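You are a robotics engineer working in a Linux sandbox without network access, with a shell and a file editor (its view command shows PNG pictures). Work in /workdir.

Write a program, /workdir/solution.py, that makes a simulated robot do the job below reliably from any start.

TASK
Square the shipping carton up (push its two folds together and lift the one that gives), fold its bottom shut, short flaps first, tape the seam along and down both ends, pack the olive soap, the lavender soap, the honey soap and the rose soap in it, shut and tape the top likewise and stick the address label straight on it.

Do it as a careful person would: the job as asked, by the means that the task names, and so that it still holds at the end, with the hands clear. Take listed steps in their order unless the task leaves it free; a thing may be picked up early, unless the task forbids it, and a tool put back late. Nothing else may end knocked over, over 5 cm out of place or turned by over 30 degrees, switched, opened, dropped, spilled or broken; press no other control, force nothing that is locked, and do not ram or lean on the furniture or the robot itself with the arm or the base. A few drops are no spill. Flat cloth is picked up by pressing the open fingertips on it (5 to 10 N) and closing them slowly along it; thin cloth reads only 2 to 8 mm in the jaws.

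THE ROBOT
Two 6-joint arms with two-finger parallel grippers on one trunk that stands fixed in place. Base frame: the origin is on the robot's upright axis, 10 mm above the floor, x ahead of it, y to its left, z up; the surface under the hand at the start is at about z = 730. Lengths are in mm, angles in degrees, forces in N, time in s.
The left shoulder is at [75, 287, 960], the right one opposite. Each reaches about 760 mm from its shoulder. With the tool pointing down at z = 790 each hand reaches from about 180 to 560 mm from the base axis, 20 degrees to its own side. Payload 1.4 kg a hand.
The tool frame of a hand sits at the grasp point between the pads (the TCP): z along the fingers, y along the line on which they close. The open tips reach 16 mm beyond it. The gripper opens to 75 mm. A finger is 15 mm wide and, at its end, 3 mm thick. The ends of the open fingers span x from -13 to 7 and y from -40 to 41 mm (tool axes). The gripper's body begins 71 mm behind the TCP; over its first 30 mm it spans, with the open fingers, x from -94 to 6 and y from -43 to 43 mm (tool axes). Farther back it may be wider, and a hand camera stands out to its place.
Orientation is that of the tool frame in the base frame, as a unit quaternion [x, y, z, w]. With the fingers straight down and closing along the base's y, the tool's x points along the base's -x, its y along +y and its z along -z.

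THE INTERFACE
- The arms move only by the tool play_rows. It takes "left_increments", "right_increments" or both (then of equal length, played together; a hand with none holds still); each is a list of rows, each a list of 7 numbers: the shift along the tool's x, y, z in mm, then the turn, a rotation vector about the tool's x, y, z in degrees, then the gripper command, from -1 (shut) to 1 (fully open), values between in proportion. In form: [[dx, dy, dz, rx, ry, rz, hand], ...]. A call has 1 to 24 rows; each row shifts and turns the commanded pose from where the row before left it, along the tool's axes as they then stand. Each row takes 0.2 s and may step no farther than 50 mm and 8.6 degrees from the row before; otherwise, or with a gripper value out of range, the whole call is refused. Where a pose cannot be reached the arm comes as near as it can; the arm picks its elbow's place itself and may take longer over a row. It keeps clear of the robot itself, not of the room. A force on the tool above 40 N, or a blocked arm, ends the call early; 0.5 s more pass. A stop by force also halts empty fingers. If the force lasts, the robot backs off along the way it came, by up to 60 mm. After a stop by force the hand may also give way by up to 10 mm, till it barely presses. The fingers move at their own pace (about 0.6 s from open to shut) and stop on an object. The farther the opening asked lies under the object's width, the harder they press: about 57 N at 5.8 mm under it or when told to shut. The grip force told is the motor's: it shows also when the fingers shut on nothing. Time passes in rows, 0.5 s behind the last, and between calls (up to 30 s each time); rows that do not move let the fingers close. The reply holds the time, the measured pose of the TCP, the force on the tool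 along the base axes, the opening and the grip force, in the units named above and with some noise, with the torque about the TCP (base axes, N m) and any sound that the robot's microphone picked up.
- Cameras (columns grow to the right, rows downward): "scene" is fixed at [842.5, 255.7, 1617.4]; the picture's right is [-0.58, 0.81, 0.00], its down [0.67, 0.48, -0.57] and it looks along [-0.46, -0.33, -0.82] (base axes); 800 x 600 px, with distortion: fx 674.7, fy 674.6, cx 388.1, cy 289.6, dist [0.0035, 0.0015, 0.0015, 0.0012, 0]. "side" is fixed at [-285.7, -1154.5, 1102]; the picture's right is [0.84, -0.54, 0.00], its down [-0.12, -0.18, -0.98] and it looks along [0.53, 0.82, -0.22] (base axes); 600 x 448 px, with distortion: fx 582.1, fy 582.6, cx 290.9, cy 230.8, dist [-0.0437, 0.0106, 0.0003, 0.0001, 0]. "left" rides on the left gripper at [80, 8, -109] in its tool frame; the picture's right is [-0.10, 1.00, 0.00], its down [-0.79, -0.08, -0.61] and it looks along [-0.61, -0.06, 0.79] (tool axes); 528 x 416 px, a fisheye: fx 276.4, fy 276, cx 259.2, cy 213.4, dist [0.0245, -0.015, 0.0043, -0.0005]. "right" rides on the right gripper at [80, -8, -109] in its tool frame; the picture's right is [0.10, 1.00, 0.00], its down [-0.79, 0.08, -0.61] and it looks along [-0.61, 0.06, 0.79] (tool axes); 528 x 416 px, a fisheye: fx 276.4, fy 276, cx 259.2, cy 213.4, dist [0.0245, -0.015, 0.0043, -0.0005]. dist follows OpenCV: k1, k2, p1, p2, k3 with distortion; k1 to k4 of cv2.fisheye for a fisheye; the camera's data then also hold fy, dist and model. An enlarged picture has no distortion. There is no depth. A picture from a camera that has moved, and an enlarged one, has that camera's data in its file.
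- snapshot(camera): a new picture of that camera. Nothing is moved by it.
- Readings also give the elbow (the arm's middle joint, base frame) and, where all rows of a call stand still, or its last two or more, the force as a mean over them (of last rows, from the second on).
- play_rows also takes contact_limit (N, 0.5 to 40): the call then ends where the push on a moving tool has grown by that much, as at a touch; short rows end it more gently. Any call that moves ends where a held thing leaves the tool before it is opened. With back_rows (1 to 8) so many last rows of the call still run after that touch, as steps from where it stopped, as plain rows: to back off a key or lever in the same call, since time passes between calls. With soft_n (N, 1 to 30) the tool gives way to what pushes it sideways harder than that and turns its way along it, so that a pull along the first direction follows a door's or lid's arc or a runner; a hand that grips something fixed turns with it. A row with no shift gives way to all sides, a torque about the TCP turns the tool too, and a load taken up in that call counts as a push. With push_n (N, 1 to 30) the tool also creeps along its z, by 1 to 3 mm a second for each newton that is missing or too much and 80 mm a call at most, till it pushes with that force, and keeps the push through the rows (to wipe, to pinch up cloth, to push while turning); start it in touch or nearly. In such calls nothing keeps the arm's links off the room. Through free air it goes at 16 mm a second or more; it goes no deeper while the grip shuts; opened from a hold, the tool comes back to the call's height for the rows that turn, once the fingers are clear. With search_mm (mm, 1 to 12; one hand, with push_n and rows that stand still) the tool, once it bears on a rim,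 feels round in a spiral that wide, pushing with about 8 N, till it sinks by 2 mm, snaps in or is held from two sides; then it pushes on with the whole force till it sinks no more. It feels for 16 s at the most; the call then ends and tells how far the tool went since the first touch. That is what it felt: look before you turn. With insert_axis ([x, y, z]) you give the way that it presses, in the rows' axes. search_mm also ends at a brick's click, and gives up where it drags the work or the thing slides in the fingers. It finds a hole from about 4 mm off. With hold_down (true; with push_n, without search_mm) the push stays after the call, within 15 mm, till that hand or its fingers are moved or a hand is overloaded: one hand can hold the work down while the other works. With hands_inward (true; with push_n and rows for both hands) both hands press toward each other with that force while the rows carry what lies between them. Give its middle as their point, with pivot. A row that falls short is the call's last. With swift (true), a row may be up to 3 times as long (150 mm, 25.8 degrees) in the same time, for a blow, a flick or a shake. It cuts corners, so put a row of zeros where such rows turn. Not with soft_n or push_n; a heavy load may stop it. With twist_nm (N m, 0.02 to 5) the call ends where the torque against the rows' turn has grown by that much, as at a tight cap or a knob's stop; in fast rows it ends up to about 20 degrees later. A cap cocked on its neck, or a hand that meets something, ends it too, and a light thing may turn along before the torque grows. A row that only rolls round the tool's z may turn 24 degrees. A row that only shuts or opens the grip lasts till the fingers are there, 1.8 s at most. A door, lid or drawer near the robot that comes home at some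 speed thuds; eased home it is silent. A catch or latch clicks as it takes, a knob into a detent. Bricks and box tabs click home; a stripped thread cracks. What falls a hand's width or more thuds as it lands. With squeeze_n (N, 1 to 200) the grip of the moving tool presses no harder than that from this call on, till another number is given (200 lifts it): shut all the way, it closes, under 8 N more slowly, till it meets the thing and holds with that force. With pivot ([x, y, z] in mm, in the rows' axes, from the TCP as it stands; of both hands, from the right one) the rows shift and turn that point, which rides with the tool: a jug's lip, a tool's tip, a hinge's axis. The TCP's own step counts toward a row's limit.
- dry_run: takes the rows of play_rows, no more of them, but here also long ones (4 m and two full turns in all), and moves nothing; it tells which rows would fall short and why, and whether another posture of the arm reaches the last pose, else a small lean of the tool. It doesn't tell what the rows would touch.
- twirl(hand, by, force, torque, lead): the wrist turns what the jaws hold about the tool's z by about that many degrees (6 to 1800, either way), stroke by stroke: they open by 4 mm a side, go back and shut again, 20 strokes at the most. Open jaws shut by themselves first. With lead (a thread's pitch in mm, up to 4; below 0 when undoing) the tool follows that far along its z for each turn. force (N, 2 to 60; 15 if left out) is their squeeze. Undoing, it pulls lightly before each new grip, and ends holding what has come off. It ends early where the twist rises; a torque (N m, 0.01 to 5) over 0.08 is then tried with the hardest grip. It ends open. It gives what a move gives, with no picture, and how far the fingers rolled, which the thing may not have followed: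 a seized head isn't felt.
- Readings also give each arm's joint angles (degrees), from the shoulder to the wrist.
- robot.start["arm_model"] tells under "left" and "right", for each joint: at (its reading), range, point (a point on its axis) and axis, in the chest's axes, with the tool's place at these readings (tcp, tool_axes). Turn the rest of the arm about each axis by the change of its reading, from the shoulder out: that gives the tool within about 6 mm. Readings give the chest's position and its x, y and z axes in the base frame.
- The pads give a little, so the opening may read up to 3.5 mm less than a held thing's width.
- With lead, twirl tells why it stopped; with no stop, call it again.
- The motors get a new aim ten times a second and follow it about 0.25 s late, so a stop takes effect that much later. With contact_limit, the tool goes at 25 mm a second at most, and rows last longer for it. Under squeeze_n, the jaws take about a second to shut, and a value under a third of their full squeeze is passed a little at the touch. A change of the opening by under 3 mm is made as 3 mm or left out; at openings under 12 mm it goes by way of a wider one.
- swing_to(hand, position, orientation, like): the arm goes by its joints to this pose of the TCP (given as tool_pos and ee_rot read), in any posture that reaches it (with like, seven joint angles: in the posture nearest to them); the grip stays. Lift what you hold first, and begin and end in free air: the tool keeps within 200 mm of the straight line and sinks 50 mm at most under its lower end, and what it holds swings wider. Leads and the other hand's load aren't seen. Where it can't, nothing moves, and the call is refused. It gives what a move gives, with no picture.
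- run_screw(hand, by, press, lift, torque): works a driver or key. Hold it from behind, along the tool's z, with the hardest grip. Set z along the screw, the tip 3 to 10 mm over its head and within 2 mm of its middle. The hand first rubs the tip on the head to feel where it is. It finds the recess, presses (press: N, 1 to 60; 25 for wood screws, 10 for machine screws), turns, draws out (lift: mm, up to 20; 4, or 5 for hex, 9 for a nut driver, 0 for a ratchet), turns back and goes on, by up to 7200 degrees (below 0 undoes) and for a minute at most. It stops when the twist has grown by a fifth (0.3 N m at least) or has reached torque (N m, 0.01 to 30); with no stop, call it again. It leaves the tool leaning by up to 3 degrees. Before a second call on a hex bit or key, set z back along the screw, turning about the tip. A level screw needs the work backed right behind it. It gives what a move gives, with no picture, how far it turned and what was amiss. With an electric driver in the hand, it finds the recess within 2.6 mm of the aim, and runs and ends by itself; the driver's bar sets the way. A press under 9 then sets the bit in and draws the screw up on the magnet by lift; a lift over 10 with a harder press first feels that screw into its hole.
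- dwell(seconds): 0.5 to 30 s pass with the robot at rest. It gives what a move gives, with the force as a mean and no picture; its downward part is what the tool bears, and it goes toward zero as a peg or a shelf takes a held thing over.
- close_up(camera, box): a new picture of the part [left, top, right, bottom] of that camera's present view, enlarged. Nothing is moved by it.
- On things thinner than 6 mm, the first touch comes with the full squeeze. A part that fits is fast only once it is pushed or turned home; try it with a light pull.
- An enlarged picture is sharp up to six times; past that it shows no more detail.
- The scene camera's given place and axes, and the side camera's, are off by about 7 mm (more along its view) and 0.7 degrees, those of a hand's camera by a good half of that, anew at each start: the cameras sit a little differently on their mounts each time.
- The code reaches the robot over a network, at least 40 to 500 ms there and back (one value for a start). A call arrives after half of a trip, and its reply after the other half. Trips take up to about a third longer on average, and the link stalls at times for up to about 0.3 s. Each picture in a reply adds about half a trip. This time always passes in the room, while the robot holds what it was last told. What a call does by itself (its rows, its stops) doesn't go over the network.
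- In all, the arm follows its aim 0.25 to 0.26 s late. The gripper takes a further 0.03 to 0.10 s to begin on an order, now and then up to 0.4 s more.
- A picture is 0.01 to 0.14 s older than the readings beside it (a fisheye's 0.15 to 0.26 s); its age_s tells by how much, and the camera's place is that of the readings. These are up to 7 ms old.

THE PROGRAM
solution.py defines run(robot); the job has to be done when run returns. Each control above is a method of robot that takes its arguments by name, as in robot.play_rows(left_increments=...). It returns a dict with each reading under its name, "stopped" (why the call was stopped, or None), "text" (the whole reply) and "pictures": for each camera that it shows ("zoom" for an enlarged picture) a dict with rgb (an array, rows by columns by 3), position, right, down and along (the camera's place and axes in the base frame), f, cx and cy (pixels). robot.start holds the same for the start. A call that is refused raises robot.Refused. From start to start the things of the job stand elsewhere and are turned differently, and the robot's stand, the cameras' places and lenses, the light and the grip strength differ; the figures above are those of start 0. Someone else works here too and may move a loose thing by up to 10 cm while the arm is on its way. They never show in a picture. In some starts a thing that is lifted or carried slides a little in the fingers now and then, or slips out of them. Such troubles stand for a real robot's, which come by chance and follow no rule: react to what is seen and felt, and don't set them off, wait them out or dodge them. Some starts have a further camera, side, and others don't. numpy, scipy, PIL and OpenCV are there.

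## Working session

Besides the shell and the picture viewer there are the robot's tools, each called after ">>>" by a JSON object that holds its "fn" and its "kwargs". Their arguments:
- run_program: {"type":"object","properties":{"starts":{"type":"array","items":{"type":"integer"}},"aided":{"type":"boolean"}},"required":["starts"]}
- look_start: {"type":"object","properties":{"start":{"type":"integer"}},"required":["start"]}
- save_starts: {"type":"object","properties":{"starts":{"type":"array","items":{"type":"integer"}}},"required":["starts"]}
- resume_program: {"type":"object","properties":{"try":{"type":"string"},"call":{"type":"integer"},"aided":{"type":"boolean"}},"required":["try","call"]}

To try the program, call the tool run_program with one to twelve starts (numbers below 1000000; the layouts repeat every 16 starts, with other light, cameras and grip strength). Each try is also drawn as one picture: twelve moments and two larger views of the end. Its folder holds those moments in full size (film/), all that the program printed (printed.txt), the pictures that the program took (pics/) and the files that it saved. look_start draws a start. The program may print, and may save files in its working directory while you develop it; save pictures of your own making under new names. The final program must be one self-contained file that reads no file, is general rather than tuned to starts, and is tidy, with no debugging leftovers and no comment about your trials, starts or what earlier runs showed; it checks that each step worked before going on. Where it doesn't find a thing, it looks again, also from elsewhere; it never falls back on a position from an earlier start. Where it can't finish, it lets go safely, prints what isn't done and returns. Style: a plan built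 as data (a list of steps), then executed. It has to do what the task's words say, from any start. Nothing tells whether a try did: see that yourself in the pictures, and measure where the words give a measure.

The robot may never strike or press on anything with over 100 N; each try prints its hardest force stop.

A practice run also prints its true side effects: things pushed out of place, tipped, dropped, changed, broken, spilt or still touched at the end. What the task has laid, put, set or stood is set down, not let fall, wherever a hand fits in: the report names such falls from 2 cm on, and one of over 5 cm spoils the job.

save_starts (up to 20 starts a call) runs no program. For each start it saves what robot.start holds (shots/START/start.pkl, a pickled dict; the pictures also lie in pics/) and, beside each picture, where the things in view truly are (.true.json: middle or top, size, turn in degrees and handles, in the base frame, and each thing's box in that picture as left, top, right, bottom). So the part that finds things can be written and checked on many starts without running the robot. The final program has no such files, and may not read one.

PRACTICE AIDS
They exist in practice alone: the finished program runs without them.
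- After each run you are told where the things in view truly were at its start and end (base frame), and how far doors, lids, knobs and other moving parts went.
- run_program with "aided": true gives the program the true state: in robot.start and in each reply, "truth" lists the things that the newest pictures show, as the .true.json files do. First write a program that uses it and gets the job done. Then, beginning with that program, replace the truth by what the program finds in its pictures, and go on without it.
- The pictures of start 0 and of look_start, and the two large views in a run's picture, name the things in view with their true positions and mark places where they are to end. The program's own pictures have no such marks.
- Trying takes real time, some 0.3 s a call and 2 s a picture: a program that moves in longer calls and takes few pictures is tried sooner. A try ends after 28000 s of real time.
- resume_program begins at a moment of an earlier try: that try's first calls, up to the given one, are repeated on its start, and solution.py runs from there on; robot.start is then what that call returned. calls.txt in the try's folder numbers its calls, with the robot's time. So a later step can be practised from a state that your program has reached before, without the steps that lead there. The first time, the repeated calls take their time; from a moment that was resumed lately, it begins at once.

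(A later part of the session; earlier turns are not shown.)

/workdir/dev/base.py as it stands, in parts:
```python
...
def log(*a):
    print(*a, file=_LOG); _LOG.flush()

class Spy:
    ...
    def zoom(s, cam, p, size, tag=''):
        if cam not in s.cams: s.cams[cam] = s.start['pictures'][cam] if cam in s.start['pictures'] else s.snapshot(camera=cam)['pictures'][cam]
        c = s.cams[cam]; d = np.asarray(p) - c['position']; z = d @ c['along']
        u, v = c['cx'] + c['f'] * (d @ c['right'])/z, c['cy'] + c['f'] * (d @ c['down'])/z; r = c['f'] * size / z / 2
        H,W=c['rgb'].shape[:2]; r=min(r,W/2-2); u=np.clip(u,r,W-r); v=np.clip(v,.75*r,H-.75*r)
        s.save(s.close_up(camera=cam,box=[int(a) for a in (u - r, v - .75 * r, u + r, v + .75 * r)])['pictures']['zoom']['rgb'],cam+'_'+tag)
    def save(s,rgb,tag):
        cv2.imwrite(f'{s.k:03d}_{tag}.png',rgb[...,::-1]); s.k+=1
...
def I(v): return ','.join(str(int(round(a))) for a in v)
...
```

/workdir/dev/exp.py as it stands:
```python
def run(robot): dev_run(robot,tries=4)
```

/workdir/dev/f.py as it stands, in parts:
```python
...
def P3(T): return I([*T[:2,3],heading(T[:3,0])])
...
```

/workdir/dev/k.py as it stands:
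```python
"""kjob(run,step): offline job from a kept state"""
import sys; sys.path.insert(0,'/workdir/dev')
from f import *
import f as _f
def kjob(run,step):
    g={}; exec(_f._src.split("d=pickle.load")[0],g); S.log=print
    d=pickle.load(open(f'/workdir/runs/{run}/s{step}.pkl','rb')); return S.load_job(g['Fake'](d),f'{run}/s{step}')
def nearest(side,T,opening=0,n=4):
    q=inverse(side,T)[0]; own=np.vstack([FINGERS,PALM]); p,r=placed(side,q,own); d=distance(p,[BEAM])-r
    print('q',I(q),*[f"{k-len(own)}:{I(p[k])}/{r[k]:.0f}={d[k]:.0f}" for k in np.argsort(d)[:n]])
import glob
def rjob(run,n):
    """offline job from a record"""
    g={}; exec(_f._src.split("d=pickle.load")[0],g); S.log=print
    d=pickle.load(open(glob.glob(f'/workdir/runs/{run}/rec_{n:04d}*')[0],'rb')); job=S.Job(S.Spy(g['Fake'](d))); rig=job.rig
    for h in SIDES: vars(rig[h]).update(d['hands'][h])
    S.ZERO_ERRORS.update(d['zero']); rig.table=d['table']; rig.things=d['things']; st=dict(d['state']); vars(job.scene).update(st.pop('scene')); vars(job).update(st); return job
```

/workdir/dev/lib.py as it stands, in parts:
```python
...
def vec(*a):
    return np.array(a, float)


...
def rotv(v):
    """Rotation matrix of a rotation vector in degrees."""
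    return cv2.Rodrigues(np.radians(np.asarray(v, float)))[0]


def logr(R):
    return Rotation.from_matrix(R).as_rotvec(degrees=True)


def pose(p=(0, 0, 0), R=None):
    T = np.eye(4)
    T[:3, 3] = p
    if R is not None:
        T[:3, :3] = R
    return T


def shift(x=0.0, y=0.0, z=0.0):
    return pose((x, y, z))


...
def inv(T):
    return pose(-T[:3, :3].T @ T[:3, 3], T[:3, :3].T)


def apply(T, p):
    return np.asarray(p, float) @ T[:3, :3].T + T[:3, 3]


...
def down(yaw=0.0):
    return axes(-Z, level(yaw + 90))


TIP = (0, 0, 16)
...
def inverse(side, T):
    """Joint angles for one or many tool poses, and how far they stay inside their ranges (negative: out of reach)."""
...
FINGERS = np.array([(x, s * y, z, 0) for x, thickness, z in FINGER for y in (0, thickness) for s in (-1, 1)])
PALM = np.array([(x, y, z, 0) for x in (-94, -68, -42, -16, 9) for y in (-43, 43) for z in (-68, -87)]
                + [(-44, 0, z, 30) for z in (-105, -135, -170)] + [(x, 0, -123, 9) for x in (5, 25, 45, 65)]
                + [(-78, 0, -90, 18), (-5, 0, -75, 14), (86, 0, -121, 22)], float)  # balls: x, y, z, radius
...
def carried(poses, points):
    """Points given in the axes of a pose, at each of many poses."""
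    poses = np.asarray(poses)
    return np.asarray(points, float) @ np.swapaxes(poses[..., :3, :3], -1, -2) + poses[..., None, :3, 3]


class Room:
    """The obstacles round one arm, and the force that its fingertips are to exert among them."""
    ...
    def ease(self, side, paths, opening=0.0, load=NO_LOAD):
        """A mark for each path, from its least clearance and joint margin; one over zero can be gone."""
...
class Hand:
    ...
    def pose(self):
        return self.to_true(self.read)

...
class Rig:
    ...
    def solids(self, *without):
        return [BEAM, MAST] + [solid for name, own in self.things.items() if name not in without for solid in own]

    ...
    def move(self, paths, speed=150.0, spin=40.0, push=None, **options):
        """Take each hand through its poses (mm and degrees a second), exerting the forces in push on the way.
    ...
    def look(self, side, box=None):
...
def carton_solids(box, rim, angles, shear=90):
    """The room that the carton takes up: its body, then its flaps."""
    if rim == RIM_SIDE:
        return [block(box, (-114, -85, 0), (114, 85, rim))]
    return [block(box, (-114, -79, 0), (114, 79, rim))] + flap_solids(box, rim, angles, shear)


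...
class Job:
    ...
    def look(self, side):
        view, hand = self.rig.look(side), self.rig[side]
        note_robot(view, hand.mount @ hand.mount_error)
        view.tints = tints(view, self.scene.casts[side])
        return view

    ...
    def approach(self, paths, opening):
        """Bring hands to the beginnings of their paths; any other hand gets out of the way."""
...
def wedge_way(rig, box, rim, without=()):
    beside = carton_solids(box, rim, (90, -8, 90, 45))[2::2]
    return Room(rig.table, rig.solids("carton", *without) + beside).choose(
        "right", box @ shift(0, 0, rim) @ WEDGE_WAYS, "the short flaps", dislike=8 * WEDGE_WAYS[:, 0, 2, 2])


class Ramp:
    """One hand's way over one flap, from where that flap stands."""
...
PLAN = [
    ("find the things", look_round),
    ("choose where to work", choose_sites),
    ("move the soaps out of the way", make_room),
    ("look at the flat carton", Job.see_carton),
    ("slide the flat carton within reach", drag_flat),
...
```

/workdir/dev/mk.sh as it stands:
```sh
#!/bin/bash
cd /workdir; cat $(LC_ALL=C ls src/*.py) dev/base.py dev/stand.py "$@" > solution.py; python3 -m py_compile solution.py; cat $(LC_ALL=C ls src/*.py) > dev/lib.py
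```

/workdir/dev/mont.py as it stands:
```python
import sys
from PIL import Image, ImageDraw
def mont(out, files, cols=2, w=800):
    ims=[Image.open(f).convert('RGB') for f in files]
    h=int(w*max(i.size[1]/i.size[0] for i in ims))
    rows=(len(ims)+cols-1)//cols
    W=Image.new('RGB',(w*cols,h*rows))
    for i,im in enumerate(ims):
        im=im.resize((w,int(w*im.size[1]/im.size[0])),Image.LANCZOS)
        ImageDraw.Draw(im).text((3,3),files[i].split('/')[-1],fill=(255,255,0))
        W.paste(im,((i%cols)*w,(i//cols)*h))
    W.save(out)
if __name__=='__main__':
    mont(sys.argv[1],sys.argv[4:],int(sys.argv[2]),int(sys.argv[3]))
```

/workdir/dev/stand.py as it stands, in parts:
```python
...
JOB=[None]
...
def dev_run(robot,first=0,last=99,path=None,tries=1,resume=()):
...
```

```bash
cd /workdir; R=runs/080_start121; python3 dev/mont.py dev/m.png 3 460 $R/006_scene_wedge.png $R/007_scene_near55.png $R/008_scene_both.png $(ls runs/080_start124/*wedge.png | head -1) $(ls runs/080_start124/*near55.png | head -1) $(ls runs/080_start124/*both.png | head -1); for D in runs/068_* runs/07[38]_* runs/080_*; do echo $D $(sed -n '/^#9 /,/^#11 /p' $D/log.txt | grep carton.*true | head -3| awk '{print $4,$6,"|"}'); done | cut -c6-
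```

```text
068_start64 446,-166,-54 14,1,1 | 445,-164,-54 -2,1,0 | 446,-168,-55 4,-2,-1 |
068_start65 430,-137,-55 -7,0,0 | 433,-144,-54 8,-2,0 | 431,-144,-58 -2,-2,-4 |
068_start67 426,-149,-59 -8,-1,1 | 430,-155,-59 8,0,1 | 426,-155,-62 -2,-3,-3 |
068_start68 438,-157,-53 -7,-1,1 | 441,-157,-52 2,3,2 | 441,-160,-54 3,-2,-2 |
068_start69 436,-237,-66 14,3,2 | 432,-232,-69 -6,-1,-3 | 433,-235,-70 3,0,-1 |
068_start70 447,-152,-56 -6,0,0 | 447,-152,-56 0,0,0 | 447,-156,-59 4,-3,-3 |
068_start71 435,-146,-54 -6,-1,1 | 435,-153,-56 6,-4,-2 | 436,-155,-57 3,0,-1 |
068_start72 435,-152,-53 -8,-1,1 | 436,-151,-53 0,1,0 | 435,-154,-54 2,-2,-1 |
068_start73 473,-111,-52 -4,0,2 | 481,-123,-56 14,-1,-4 | 479,-127,-58 3,-5,-2 |
068_start74 427,-135,-54 -9,0,1 | 430,-142,-54 7,-2,0 | 429,-145,-56 2,-3,-2 |
068_start76 467,-155,-57 -8,-1,0 | 467,-157,-58 1,-1,-1 | 468,-159,-59 3,-1,-2 |
068_start77 427,-168,-58 -7,0,1 | 429,-167,-58 1,3,0 | 428,-169,-60 1,-2,-2 |
073_start80 464,-143,-56 -8,1,1 | 468,-148,-57 6,0,0 | 471,-154,-58 7,-1,-1 |
073_start82 477,-155,-53 -5,0,1 | 476,-155,-55 -1,-1,-2 | 477,-156,-56 2,0,-1 |
073_start84 426,-172,-54 -6,-1,0 | 429,-179,-54 8,-1,0 | 428,-183,-59 3,-3,-5 |
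073_start85 416,-201,-60 -7,0,1 | 421,-213,-60 13,-1,0 | 416,-212,-64 -3,-4,-5 |
073_start86 484,-113,-54 -7,-1,1 | 485,-111,-55 -1,2,-2 | 484,-115,-55 2,-3,0 |
073_start89 489,-115,-53 -9,1,0 | 489,-120,-57 4,-3,-3 | 487,-122,-57 1,-3,-1 |
073_start91 481,-107,-53 -11,0,1 | 498,-110,-59 13,12,-6 | 490,-112,-60 -2,-8,-2 |
073_start92 460,-167,-56 -10,0,0 | 465,-173,-56 8,1,0 | 465,-176,-59 3,-1,-3 |
073_start94 403,-188,-67 -7,2,1 | 409,-196,-67 10,3,0 | 405,-194,-70 -3,-2,-3 |
073_start95 422,-185,-54 -8,-1,1 | 422,-184,-55 -1,0,-1 | 423,-189,-56 4,-1,-1 |
078_start101 420,-218,-59 -10,1,1 | 425,-227,-58 11,-1,1 | 421,-228,-62 -1,-3,-4 |
078_start102 437,-190,-54 -6,-1,1 | 435,-185,-56 -6,1,-2 | 437,-190,-55 5,-2,1 |
078_start103 427,-190,-52 -7,-2,0 | 429,-196,-54 6,-2,-2 | 428,-195,-57 -1,0,-3 |
078_start104 473,-130,-57 -7,0,0 | 481,-133,-63 8,6,-6 | 480,-135,-63 1,-2,0 |
078_start106 435,-165,-54 -6,0,2 | 434,-164,-54 -2,-1,0 | 434,-169,-57 5,-3,-3 |
078_start109 429,-189,-55 -8,0,0 | 429,-191,-56 1,-1,-1 | 431,-191,-57 1,1,-1 |
078_start110 522,-161,-57 -7,0,1 | 526,-169,-59 9,-1,-2 | 524,-172,-59 2,-3,0 |
078_start111 429,-193,-53 -6,0,0 | 436,-203,-53 12,0,0 | 435,-208,-56 3,-4,-3 |
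078_start96 426,-189,-55 -2,0,0 | 426,-189,-56 0,0,-1 | 429,-191,-57 3,2,-1 |
078_start97 431,-178,-60 -7,1,1 | 434,-186,-58 8,-1,2 | 433,-188,-62 2,-2,-4 |
078_start98 480,-157,-53 -6,0,1 | 478,-156,-56 -2,-1,-3 | 476,-157,-56 0,-2,0 |
078_start99 446,-171,-54 -4,0,0 | 447,-169,-55 -1,2,-1 | 443,-174,-56 1,-6,-1 |
080_start112 428,-190,-54 -8,0,0 | 431,-194,-54 5,0,0 | 430,-193,-57 -2,-1,-4 |
080_start114 482,-157,-54 -7,0,1 | 481,-156,-56 -1,0,-2 | 481,-160,-56 3,-3,-1 |
080_start115 429,-193,-52 -7,-1,1 | 435,-199,-53 8,1,-1 | 436,-204,-55 5,-2,-2 |
080_start116 449,-181,-52 -5,0,1 | 456,-190,-53 12,0,-1 | 455,-194,-56 3,-3,-3 |
080_start117 419,-213,-60 -9,1,0 | 420,-212,-61 0,1,-1 | 418,-213,-62 0,-3,-1 |
080_start119 439,-174,-52 -5,0,0 | 438,-170,-53 -3,1,-1 | 439,-174,-54 4,-1,-1 |
080_start121 488,-103,-52 -6,-1,1 | 531,-90,-81 16,42,-29 | 532,-90,-81 0,1,0 |
080_start123 425,-159,-54 -9,0,2 | 429,-166,-55 8,-1,-1 | 431,-168,-56 2,0,-1 |
080_start124 467,-172,-56 -8,0,1 | 466,-170,-57 -2,0,-1 | 469,-175,-58 5,0,0 |
080_start125 411,-219,-62 -7,0,1 | 419,-227,-61 11,4,0 | 412,-233,-67 1,-9,-6 |
080_start126 408,-155,-52 -4,-1,1 | 405,-151,-52 -5,0,0 | 406,-151,-53 1,1,-1 |
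080_start127
```

View /workdir/dev/m.png

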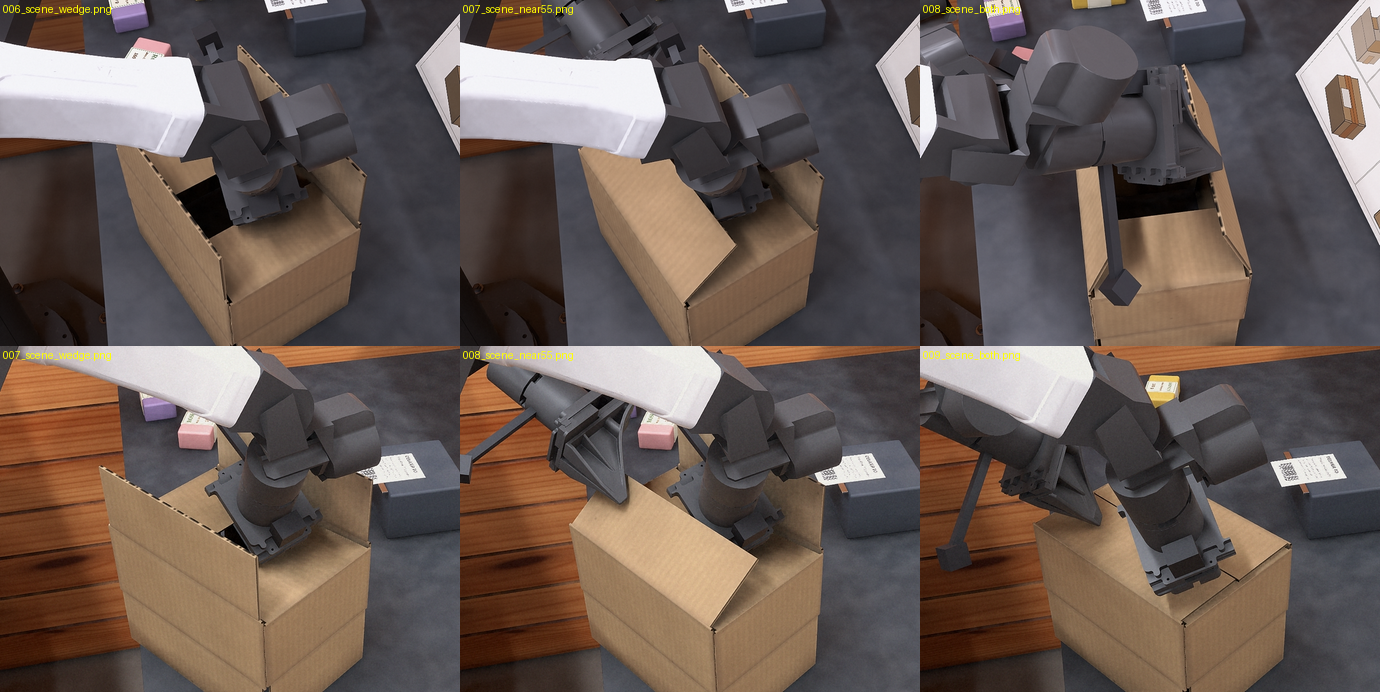

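```bash
cd /workdir; cat > dev/exp_ramp.py <<'E'
def go(self, until=9):
    job=JOB[0]; rig=self.rig
    for i in range(self.done,until):
        rig.move({self.side: self.path[i]}, speed=40, push={self.side: (self.forces[i], TIP)})
        if self.side=='left':
            B=inv(job.box@shift(0,0,job.rim)); h=rig['left']
            if i>=3: rig.robot.zoom('scene',apply(self.path[i],TIP),260,f'ramp{i}')
            t=rig.robot.T
            log('  ramp',i,'want',I(apply(B@self.path[i],TIP)),'is',I(apply(B@h.pose,TIP)),'rot',I(logr(B[:3,:3]@h.pose[:3,:3]@(B@self.path[i])[:3,:3].T)),'F',I(B[:3,:3]@h.force),'z',I(100*(B@h.pose)[:3,2]),'y',I(100*(B@h.pose)[:3,1]),[round(t[f'{k} bottom flap']['now']) for k in('left','right','front','back')],I(t['back wall']['centre']),t['back wall']['yaw'])
    self.done=until
Ramp.go=go
def run(robot): dev_run(robot,last=11,tries=1,resume=[('080_start121',10),('080_start124',10),('078_start104',10)])
E
dev/mk.sh dev/exp_ramp.py; grep "^#10" runs/080_start12[14]/log.txt runs/078_start104/log.txt
```

```text
runs/080_start121/log.txt:#10 [182] 350s fold the long bottom flaps
runs/080_start124/log.txt:#10 [200] 382s fold the long bottom flaps
runs/078_start104/log.txt:#10 [213] 455s fold the long bottom flaps
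```

>>> {"fn": "resume_program", "kwargs": {"try": "080_start121", "call": 182, "aided": true}}

```text
start 121: the program ran to its end; ended at 379 s after 14 calls; force stops 0; side effects: none; picture: runs/081_start121/film.png
truly, at the start (base frame, mm): shipping carton middle [466.0, 47.0, 745.0], turned -77.0 degrees; olive soap middle [471.0, 233.0, 760.0], turned -67.0 degrees; shipping carton inside top [427.0, 37.0, 822.0], turned -77.0 degrees; lavender soap middle [287.0, 339.0, 760.0], turned -73.0 degrees; honey soap middle [432.0, 400.0, 760.0], turned 10.0 degrees; rose soap middle [332.0, 203.0, 760.0], turned -107.0 degrees; address label middle [553.0, 299.0, 819.0], turned -77.0 degrees; shipping carton left bottom flap middle [380.0, 62.0, 752.0], turned to 0.0 degrees (shut 90.0, open 0.0); shipping carton front bottom flap middle [384.0, 27.0, 745.0], turned to 0.0 degrees (shut 90.0, open 0.0); shipping carton back bottom flap middle [419.0, -119.0, 754.0], turned to 0.0 degrees (shut 90.0, open 0.0); shipping carton left wall middle [458.0, 81.0, 752.0], turned to 2.0 degrees (shut 90.0, open 0.0); shipping carton right bottom flap middle [431.0, -152.0, 748.0], turned to -0.0 degrees (shut 90.0, open 0.0); shipping carton back wall middle [501.0, -99.0, 754.0], turned to 178.0 degrees (shut 90.0, open 0.0); label feeder middle [590.0, 308.0, 781.0], turned -77.0 degrees; shipping carton right wall middle [509.0, -134.0, 748.0], turned to 2.0 degrees (shut 90.0, open 0.0); shipping carton left top flap middle [536.0, 99.0, 752.0], turned to 0.0 degrees (shut 90.0, open 0.0)
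truly, at the end (base frame, mm): shipping carton middle [428.0, -153.0, 865.0], turned -53.0 degrees; olive soap middle [535.0, 481.0, 760.0], turned 129.0 degrees; shipping carton inside top [489.0, -107.0, 905.0], turned -53.0 degrees; lavender soap middle [287.0, 339.0, 760.0], turned -73.0 degrees; honey soap middle [432.0, 400.0, 760.0], turned 10.0 degrees; rose soap middle [332.0, 203.0, 760.0], turned -107.0 degrees; address label middle [553.0, 299.0, 819.0], turned -77.0 degrees; shipping carton front bottom flap middle [429.0, -153.0, 949.0], turned to 1.1 degrees (shut 90.0, open 0.0); shipping carton right bottom flap middle [538.0, -169.0, 920.0], turned to 69.9 degrees (shut 90.0, open 0.0); shipping carton left bottom flap middle [445.0, -51.0, 913.0], turned to 80.5 degrees (shut 90.0, open 0.0); shipping carton front top flap middle [429.0, -153.0, 781.0], turned to 0.6 degrees (shut 90.0, open 0.0); shipping carton right wall middle [559.0, -198.0, 865.0], turned to 87.5 degrees (shut 90.0, open 0.0); shipping carton left wall middle [424.0, -20.0, 865.0], turned to 87.5 degrees (shut 90.0, open 0.0); shipping carton back bottom flap middle [555.0, -65.0, 949.0], turned to -1.5 degrees (shut 90.0, open 0.0); label feeder middle [590.0, 308.0, 781.0], turned -77.0 degrees; shipping carton right top flap middle [559.0, -199.0, 785.0], turned to -0.0 degrees (shut 90.0, open 0.0)
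truly, parts that move: shipping carton left bottom flap turns from 90 (shut) to 0 (open) degrees: 0 at the start, 0 to 119.7 on the way, 80.5 at the end; shipping carton front bottom flap turns from 90 (shut) to 0 (open) degrees: 0 at the start, -1.9 to 9.4 on the way, 1.1 at the end; shipping carton back bottom flap turns from 90 (shut) to 0 (open) degrees: 0 at the start, -3.9 to 0.9 on the way, -1.5 at the end; shipping carton left wall turns from 90 (shut) to 0 (open) degrees: 2 at the start, 2 to 135 on the way, 87.5 at the end; shipping carton right bottom flap turns from 90 (shut) to 0 (open) degrees: -0 at the start, -0 to 123.8 on the way, 69.9 at the end; shipping carton back wall turns from 90 (shut) to 0 (open) degrees: 178 at the start, 45 to 178 on the way, 92.5 at the end; shipping carton right wall turns from 90 (shut) to 0 (open) degrees: 2 at the start, 2 to 135 on the way, 87.5 at the end; shipping carton left top flap turns from 90 (shut) to 0 (open) degrees: 0 at the start, 0 to 3.1 on the way, 1.3 at the end
Could not fold the long bottom flaps: 'yaw'
```

```bash
cd /workdir; sed -i "s/,t\['back wall'\]\['yaw'\]/,I(t['left wall']['centre'])/" dev/exp_ramp.py; dev/mk.sh dev/exp_ramp.py
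```

```text
(no output)
```

>>> {"fn": "resume_program", "kwargs": {"try": "080_start121", "call": 182, "aided": true}}

```text
start 121: the program ran to its end; ended at 438 s after 60 calls; force stops 0; side effects: none; picture: runs/082_start121/film.png
truly, at the start (base frame, mm): shipping carton middle [466.0, 47.0, 745.0], turned -77.0 degrees; olive soap middle [471.0, 233.0, 760.0], turned -67.0 degrees; shipping carton inside top [427.0, 37.0, 822.0], turned -77.0 degrees; lavender soap middle [287.0, 339.0, 760.0], turned -73.0 degrees; honey soap middle [432.0, 400.0, 760.0], turned 10.0 degrees; rose soap middle [332.0, 203.0, 760.0], turned -107.0 degrees; address label middle [553.0, 299.0, 819.0], turned -77.0 degrees; shipping carton left bottom flap middle [380.0, 62.0, 752.0], turned to 0.0 degrees (shut 90.0, open 0.0); shipping carton front bottom flap middle [384.0, 27.0, 745.0], turned to 0.0 degrees (shut 90.0, open 0.0); shipping carton back bottom flap middle [419.0, -119.0, 754.0], turned to 0.0 degrees (shut 90.0, open 0.0); shipping carton left wall middle [458.0, 81.0, 752.0], turned to 2.0 degrees (shut 90.0, open 0.0); shipping carton right bottom flap middle [431.0, -152.0, 748.0], turned to -0.0 degrees (shut 90.0, open 0.0); shipping carton back wall middle [501.0, -99.0, 754.0], turned to 178.0 degrees (shut 90.0, open 0.0); label feeder middle [590.0, 308.0, 781.0], turned -77.0 degrees; shipping carton right wall middle [509.0, -134.0, 748.0], turned to 2.0 degrees (shut 90.0, open 0.0); shipping carton left top flap middle [536.0, 99.0, 752.0], turned to 0.0 degrees (shut 90.0, open 0.0)
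truly, at the end (base frame, mm): shipping carton middle [413.0, -92.0, 865.0], turned -102.0 degrees; olive soap middle [535.0, 481.0, 760.0], turned 129.0 degrees; shipping carton inside top [488.0, -108.0, 905.0], turned -102.0 degrees; lavender soap middle [287.0, 339.0, 760.0], turned -73.0 degrees; honey soap middle [432.0, 400.0, 760.0], turned 10.0 degrees; rose soap middle [332.0, 203.0, 760.0], turned -107.0 degrees; address label middle [553.0, 299.0, 819.0], turned -77.0 degrees; shipping carton right bottom flap middle [473.0, -180.0, 911.0], turned to 83.7 degrees (shut 90.0, open 0.0); shipping carton right wall middle [465.0, -217.0, 865.0], turned to 89.9 degrees (shut 90.0, open 0.0); shipping carton front bottom flap middle [429.0, -95.0, 945.0], turned to 26.2 degrees (shut 90.0, open 0.0); shipping carton right top flap middle [465.0, -217.0, 785.0], turned to 0.1 degrees (shut 90.0, open 0.0); shipping carton back bottom flap middle [547.0, -120.0, 945.0], turned to 26.2 degrees (shut 90.0, open 0.0); shipping carton front top flap middle [417.0, -93.0, 781.0], turned to 5.8 degrees (shut 90.0, open 0.0); shipping carton left bottom flap middle [503.0, -35.0, 911.0], turned to 83.7 degrees (shut 90.0, open 0.0); shipping carton back wall middle [563.0, -124.0, 865.0], turned to 90.1 degrees (shut 90.0, open 0.0); label feeder middle [590.0, 308.0, 781.0], turned -77.0 degrees
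truly, parts that move: shipping carton left bottom flap turns from 90 (shut) to 0 (open) degrees: 0 at the start, 0 to 109.6 on the way, 83.7 at the end; shipping carton front bottom flap turns from 90 (shut) to 0 (open) degrees: 0 at the start, 0 to 53 on the way, 26.2 at the end; shipping carton back bottom flap turns from 90 (shut) to 0 (open) degrees: 0 at the start, -1.9 to 56.2 on the way, 26.2 at the end; shipping carton left wall turns from 90 (shut) to 0 (open) degrees: 2 at the start, 2 to 90.7 on the way, 89.9 at the end; shipping carton right bottom flap turns from 90 (shut) to 0 (open) degrees: -0 at the start, -0 to 98 on the way, 83.7 at the end; shipping carton back wall turns from 90 (shut) to 0 (open) degrees: 178 at the start, 89.3 to 178 on the way, 90.1 at the end; shipping carton right wall turns from 90 (shut) to 0 (open) degrees: 2 at the start, 2 to 90.7 on the way, 89.9 at the end; shipping carton left top flap turns from 90 (shut) to 0 (open) degrees: 0 at the start, 0 to 1.3 on the way, 1.1 at the end
Could not fold the long bottom flaps: a long flap has not taken its fold
```

```bash
cd /workdir; cat runs/082_start121/log.txt | cut -c1-190; python3 dev/mont.py dev/m.png 3 460 runs/082_start121/*ramp*.png
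```

```text
#10 [182] 350s fold the long bottom flaps
  ramp 0 want -50,-100,71 is -56,-85,57 rot 3,3,2 F -4,-1,17 z 80,29,-52 y -52,-10,-85 [108, 96, 9, -2] 551,-68,865 421,-20,865
  ramp 1 want -50,-84,70 is -55,-67,56 rot 3,3,3 F 2,0,14 z 80,30,-52 y -52,-11,-85 [108, 96, 23, -2] 551,-68,865 421,-20,865
  ramp 2 want -50,-67,66 is -55,-53,50 rot 3,3,3 F 2,0,8 z 80,27,-53 y -52,-14,-84 [108, 96, 36, -2] 551,-68,865 421,-20,865
  ramp 3 want -50,-51,58 is -55,-41,44 rot 2,3,2 F 3,0,7 z 81,22,-55 y -52,-20,-83 [108, 96, 47, -2] 551,-68,865 421,-20,865
  ramp 4 want -50,-37,46 is -52,-37,40 rot 1,1,-1 F -1,-3,11 z 83,13,-54 y -50,-27,-82 [110, 98, 53, -2] 548,-70,865 422,-20,865
  ramp 5 want -50,-28,33 is -74,-21,-10 rot 1,9,2 F -3,-1,1 z 74,12,-67 y -60,-35,-72 [82, 85, 26, -1] 601,-89,865 506,6,865
  ramp 6 want -50,-24,18 is -80,-18,-35 rot 1,12,2 F -2,-1,0 z 71,12,-70 y -62,-36,-70 [82, 85, 25, -1] 608,-92,865 516,7,865
  ramp 7 want -50,-24,12 is -84,-21,-43 rot 0,13,1 F 0,0,3 z 70,16,-69 y -65,-25,-72 [82, 85, 25, -1] 608,-92,865 516,7,865
  ramp 8 want -50,-23,7 is -85,-24,-50 rot -1,13,0 F 0,1,0 z 70,21,-68 y -67,-13,-73 [82, 85, 25, -1] 608,-92,865 516,7,865
   aside 30,0,20 25
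  [211] carton r 530,-91,-81 d 16,40,-28 a 90,0,90,90 true 85,-1,82,25 sh 87/91 q 76/1
  [214] carton r 530,-91,-81 d 0,1,0 a 90,0,90,90 true 85,-1,82,25 sh 87/91 q 77/1
  [234] carton l 494,-104,-100 d 7,-38,-20 a 88,30,88,18 true 84,26,84,26 sh 87/90 q 83/1
  [237] carton l 489,-104,-100 d 1,-5,0 a 88,28,88,22 true 84,26,84,26 sh 88/90 q 83/4
TROUBLE [237] a long flap has not taken its fold @fold_long
GAVE UP
```

View /workdir/dev/m.png

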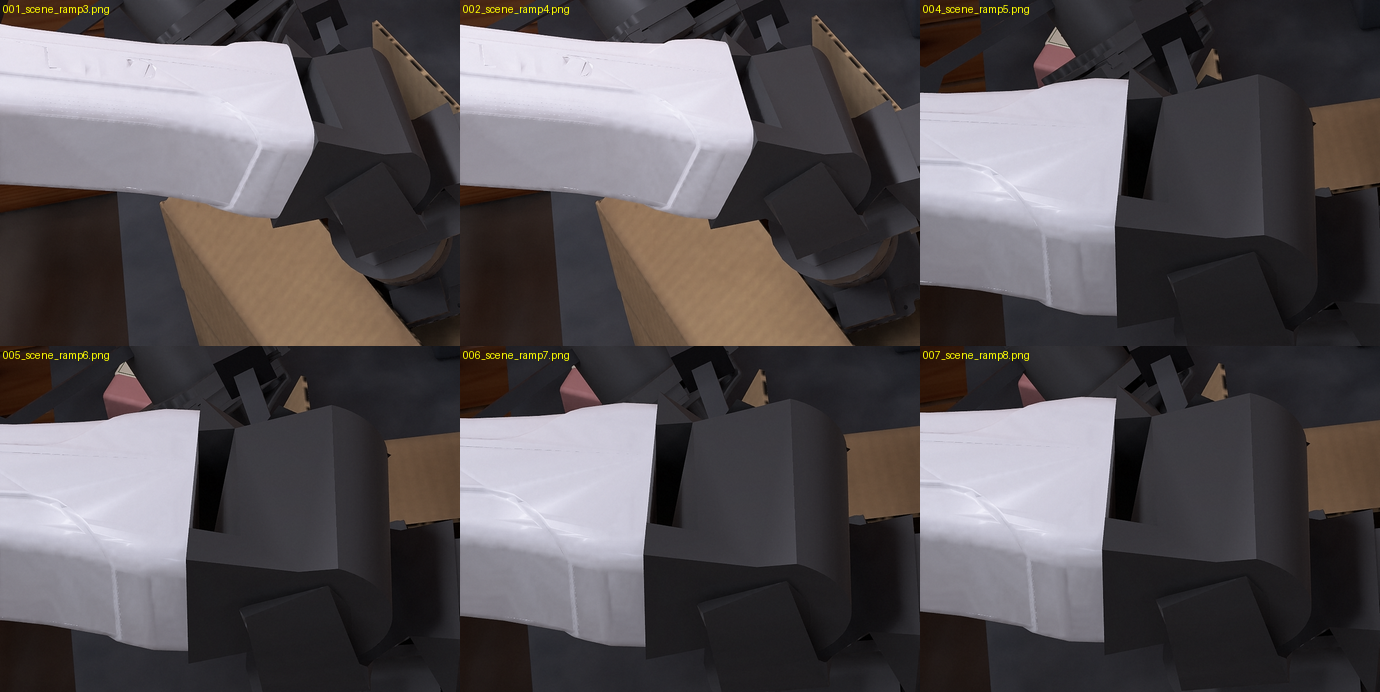

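```bash
cd /workdir; cat > dev/exp_ramp.py <<'E'
def st(job,tag,pic=True):
    rig=job.rig; B=inv(job.box@shift(0,0,job.rim)); h=rig['left']; r=rig['right']
    if pic:
        rig.robot.save(rig.look('left').rgb,'L'+tag); rig.robot.save(rig.look('right').rgb,'R'+tag)
    rig.robot.zoom('scene',apply(inv(B),(0,0,0)),420,tag); t=rig.robot.T
    log(' ',tag,'l',I(apply(B@h.pose,TIP)),'F',I(B[:3,:3]@h.force),'r',I(apply(B@r.pose,TIP)),'F',I(B[:3,:3]@r.force),[round(t[f'{k} bottom flap']['now']) for k in('left','right','front','back')],I(t['right wall']['centre']),I(t['left wall']['centre']))
def exp(job):
    rig=job.rig
    wedge = wedge_way(rig, job.box, job.rim); W=inv(job.box@shift(0,0,job.rim))@wedge[1]
    log('palm',[I(p) for p in apply(W,PALM[:20:3,:3])])
    job.approach({"right": wedge}, 0)
    rig.move({"right": wedge[1]}, speed=60, push={"right": (-6 * Z, (-50, 0, -18))}); st(job,'w',0)
    near = Ramp(job, 3); near.go(4); st(job,'40',0); near.go(5); st(job,'55')
    for up in (0,15,35,90):
        rig.move({"right": shift(0,0,up)@wedge[1]}, speed=80); st(job,f'up{up}',up<20)
PLAN[10]=('exp',exp)
def run(robot): dev_run(robot,last=11,tries=1,resume=[('080_start121',10),('080_start124',10),('078_start104',10)])
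E
dev/mk.sh dev/exp_ramp.py
```

```text
(no output)
```

>>> {"fn": "resume_program", "kwargs": {"try": "080_start121", "call": 182, "aided": true}}

```text
start 121: the program ran to its end; ended at 376 s after 25 calls; force stops 0; side effects: so carton front bottom is still touched; picture: runs/083_start121/film.png
truly, at the start (base frame, mm): shipping carton middle [466.0, 47.0, 745.0], turned -77.0 degrees; olive soap middle [471.0, 233.0, 760.0], turned -67.0 degrees; shipping carton inside top [427.0, 37.0, 822.0], turned -77.0 degrees; lavender soap middle [287.0, 339.0, 760.0], turned -73.0 degrees; honey soap middle [432.0, 400.0, 760.0], turned 10.0 degrees; rose soap middle [332.0, 203.0, 760.0], turned -107.0 degrees; address label middle [553.0, 299.0, 819.0], turned -77.0 degrees; shipping carton left bottom flap middle [380.0, 62.0, 752.0], turned to 0.0 degrees (shut 90.0, open 0.0); shipping carton front bottom flap middle [384.0, 27.0, 745.0], turned to 0.0 degrees (shut 90.0, open 0.0); shipping carton back bottom flap middle [419.0, -119.0, 754.0], turned to 0.0 degrees (shut 90.0, open 0.0); shipping carton left wall middle [458.0, 81.0, 752.0], turned to 2.0 degrees (shut 90.0, open 0.0); shipping carton right bottom flap middle [431.0, -152.0, 748.0], turned to -0.0 degrees (shut 90.0, open 0.0); shipping carton back wall middle [501.0, -99.0, 754.0], turned to 178.0 degrees (shut 90.0, open 0.0); label feeder middle [590.0, 308.0, 781.0], turned -77.0 degrees; shipping carton right wall middle [509.0, -134.0, 748.0], turned to 2.0 degrees (shut 90.0, open 0.0); shipping carton left top flap middle [536.0, 99.0, 752.0], turned to 0.0 degrees (shut 90.0, open 0.0)
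truly, at the end (base frame, mm): shipping carton middle [440.0, -123.0, 865.0], turned -75.0 degrees; olive soap middle [535.0, 481.0, 760.0], turned 129.0 degrees; shipping carton inside top [514.0, -103.0, 905.0], turned -75.0 degrees; lavender soap middle [287.0, 339.0, 760.0], turned -73.0 degrees; honey soap middle [432.0, 400.0, 760.0], turned 10.0 degrees; rose soap middle [332.0, 203.0, 760.0], turned -107.0 degrees; address label middle [553.0, 299.0, 819.0], turned -77.0 degrees; shipping carton front bottom flap middle [458.0, -118.0, 944.0], turned to 29.9 degrees (shut 90.0, open 0.0); shipping carton left bottom flap middle [494.0, -32.0, 910.0], turned to 84.7 degrees (shut 90.0, open 0.0); shipping carton back bottom flap middle [589.0, -82.0, 949.0], turned to -1.4 degrees (shut 90.0, open 0.0); shipping carton left wall middle [484.0, 5.0, 865.0], turned to 89.8 degrees (shut 90.0, open 0.0); shipping carton front top flap middle [440.0, -123.0, 781.0], turned to -0.3 degrees (shut 90.0, open 0.0); shipping carton right bottom flap middle [534.0, -174.0, 911.0], turned to 84.2 degrees (shut 90.0, open 0.0); shipping carton back wall middle [588.0, -82.0, 865.0], turned to 90.2 degrees (shut 90.0, open 0.0); shipping carton left top flap middle [485.0, 4.0, 785.0], turned to 1.2 degrees (shut 90.0, open 0.0); shipping carton right wall middle [544.0, -211.0, 865.0], turned to 89.8 degrees (shut 90.0, open 0.0)
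truly, parts that move: shipping carton left bottom flap turns from 90 (shut) to 0 (open) degrees: 0 at the start, 0 to 109.5 on the way, 84.7 at the end; shipping carton front bottom flap turns from 90 (shut) to 0 (open) degrees: 0 at the start, 0 to 59.5 on the way, 29.9 at the end; shipping carton back bottom flap turns from 90 (shut) to 0 (open) degrees: 0 at the start, -1.5 to 0 on the way, -1.4 at the end; shipping carton left wall turns from 90 (shut) to 0 (open) degrees: 2 at the start, 2 to 90 on the way, 89.8 at the end; shipping carton right bottom flap turns from 90 (shut) to 0 (open) degrees: -0 at the start, -0 to 97.9 on the way, 84.2 at the end; shipping carton back wall turns from 90 (shut) to 0 (open) degrees: 178 at the start, 90 to 178 on the way, 90.2 at the end; shipping carton right wall turns from 90 (shut) to 0 (open) degrees: 2 at the start, 2 to 90 on the way, 89.8 at the end; shipping carton left top flap turns from 90 (shut) to 0 (open) degrees: 0 at the start, 0 to 1.3 on the way, 1.2 at the end
```

```bash
cd /workdir; cat runs/083_start121/log.txt | cut -c1-190; python3 dev/mont.py dev/m.png 3 460 runs/083_start121/*_L*.png runs/083_start121/*_R*.png
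```

```text
#10 [182] 350s exp
palm ['40,-28,2', '82,42,36', '53,55,34', '6,-23,45', '-23,-9,44', '19,60,77', '-9,73,75']
  w l -434,100,105 F 1,0,2 r -56,57,-18 F -1,-1,3 [108, 96, 0, -2] 552,-201,865 421,-20,865
  40 l -55,-41,43 F 3,-1,6 r -56,57,-19 F -2,0,4 [108, 96, 48, -2] 552,-201,865 421,-20,865
  55 l -53,-37,40 F -2,-4,11 r -53,60,-21 F -1,2,0 [109, 98, 52, -2] 549,-204,865 422,-20,865
  up0 l -53,-35,37 F -1,-3,8 r -55,66,-12 F 0,1,-1 [104, 94, 56, -2] 547,-205,866 422,-20,865
  up15 l -56,-34,32 F 1,-2,7 r -55,67,4 F 2,5,-1 [88, 88, 60, -1] 538,-208,865 423,-16,865
  up35 l -54,-34,35 F -2,-1,10 r -56,66,19 F 1,1,-7 [88, 88, 57, -1] 538,-208,865 429,-17,865
  up90 l -71,-32,7 F 0,0,1 r -57,64,81 F -1,-4,-1 [85, 84, 30, -1] 544,-211,865 484,5,865
#11 [207] end
```

View /workdir/dev/m.png

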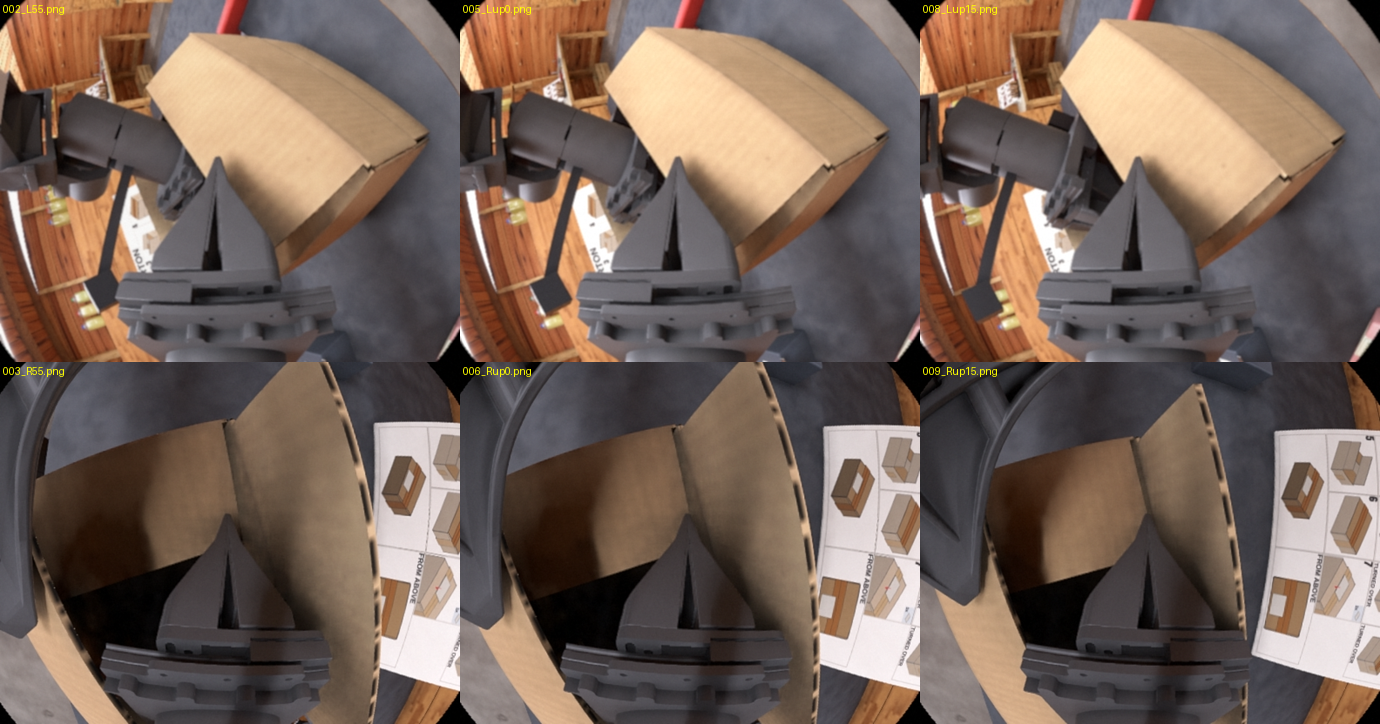

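```bash
cd /workdir; dev/mk.sh dev/exp.py; cd dev; cat > t41.py <<'E'
from k import *
def ways(rolls,skews,ys,pitch=33):
    P=[];K=[]
    for roll, skew in product(rolls,skews):
        R = rotv(Z * skew) @ rotv(X * roll) @ rotv(Y * pitch) @ down()
        tip, heel = R @ (-6, 0, 16), R @ (-94, 0, -52)
        for y in ys: P.append(pose(vec(0, y, -2) - (*(tip + heel)[:2] / 2, heel[2]), R)); K.append((roll,skew,y))
    return np.array(P),np.array(K)
P0,K0=ways(range(-12, 25, 6), range(-24, 17, 8),range(15,41,5))
P1,K1=ways(range(-24, 37, 6), range(-32, 17, 4),range(10,46,3))
own=np.vstack([FINGERS,PALM[:20]])[:,:3]
for run in '080_start121 073_start91 078_start104 068_start73 073_start89 073_start86 078_start110 078_start98 080_start124 080_start125 080_start126 080_start123 080_start117 080_start112'.split():
    job=kjob(run,10); rig=job.rig; top=job.box@shift(0,0,job.rim)
    w=inv(top)@wedge_way(rig,job.box,job.rim)[1]; k=np.abs(P0-w).sum((1,2)).argmin(); p=apply(w,own)
    room=Room(rig.table,rig.solids('carton')+carton_solids(job.box,job.rim,(90,-8,90,45))[2:3])
    m=room.ease('right',np.stack([shift(0,0,90)@top@P1,top@P1],1)); q=carried(P1,own); ymin=np.where(q[...,2]<50,q[...,1],99).min(1)
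    j=np.where(m>2,ymin,-99).argmax()
    print(run,P3(job.box),K0[k],'ymin',round(p[p[:,2]<50,1].min()),'| best',K1[j],round(ymin[j]),round(m[j]),'zmin',round(q[j,16:,2].min()),'q',I(inverse('right',top@P1[j])[0]))
E
python3 t41.py
```

```text
080_start121 488,-103,-52 [ 12 -24  40] ymin -35 | best [ 18 -12  43] -23 8 zmin -11 q 17,48,65,55,35,80
073_start91 481,-107,-53 [ 12 -16  40] ymin -28 | best [18 -8 43] -21 6 zmin -11 q 16,48,64,59,36,75
078_start104 473,-130,-57 [ 12 -16  40] ymin -28 | best [18 -4 43] -19 5 zmin -11 q 14,45,69,59,36,71
068_start73 473,-111,-52 [ 12 -16  40] ymin -28 | best [18 -4 43] -19 5 zmin -11 q 16,49,65,61,37,68
073_start89 489,-115,-53 [ 12 -24  40] ymin -35 | best [18 -8 43] -21 3 zmin -11 q 15,49,62,60,36,74
073_start86 484,-113,-54 [ 12 -16  40] ymin -28 | best [18 -8 43] -21 9 zmin -11 q 15,48,66,57,36,75
078_start110 522,-161,-57 [ 12 -24  40] ymin -35 | best [ 18 -16  43] -27 4 zmin -11 q 9,50,62,55,35,81
078_start98 480,-157,-53 [ 12 -16  40] ymin -28 | best [18 -4 43] -19 5 zmin -11 q 10,49,64,65,37,63
080_start124 467,-172,-56 [ 12 -16  40] ymin -28 | best [12 -8 43] -16 2 zmin -8 q 9,46,69,64,35,70
080_start125 411,-219,-62 [12 -8 40] ymin -19 | best [12 -8 43] -16 7 zmin -8 q 3,31,94,54,35,69
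080_start126 408,-155,-52 [12 -8 40] ymin -19 | best [12 -8 43] -16 7 zmin -8 q 13,33,87,59,35,70
080_start123 425,-159,-54 [12 -8 40] ymin -19 | best [12 -8 43] -16 7 zmin -8 q 12,36,82,60,35,70
080_start117 419,-213,-60 [12 -8 40] ymin -19 | best [12 -8 43] -16 7 zmin -8 q 4,32,89,59,35,69
080_start112 428,-190,-54 [12 -8 40] ymin -19 | best [12 -8 43] -16 7 zmin -8 q 8,38,84,61,35,65
```

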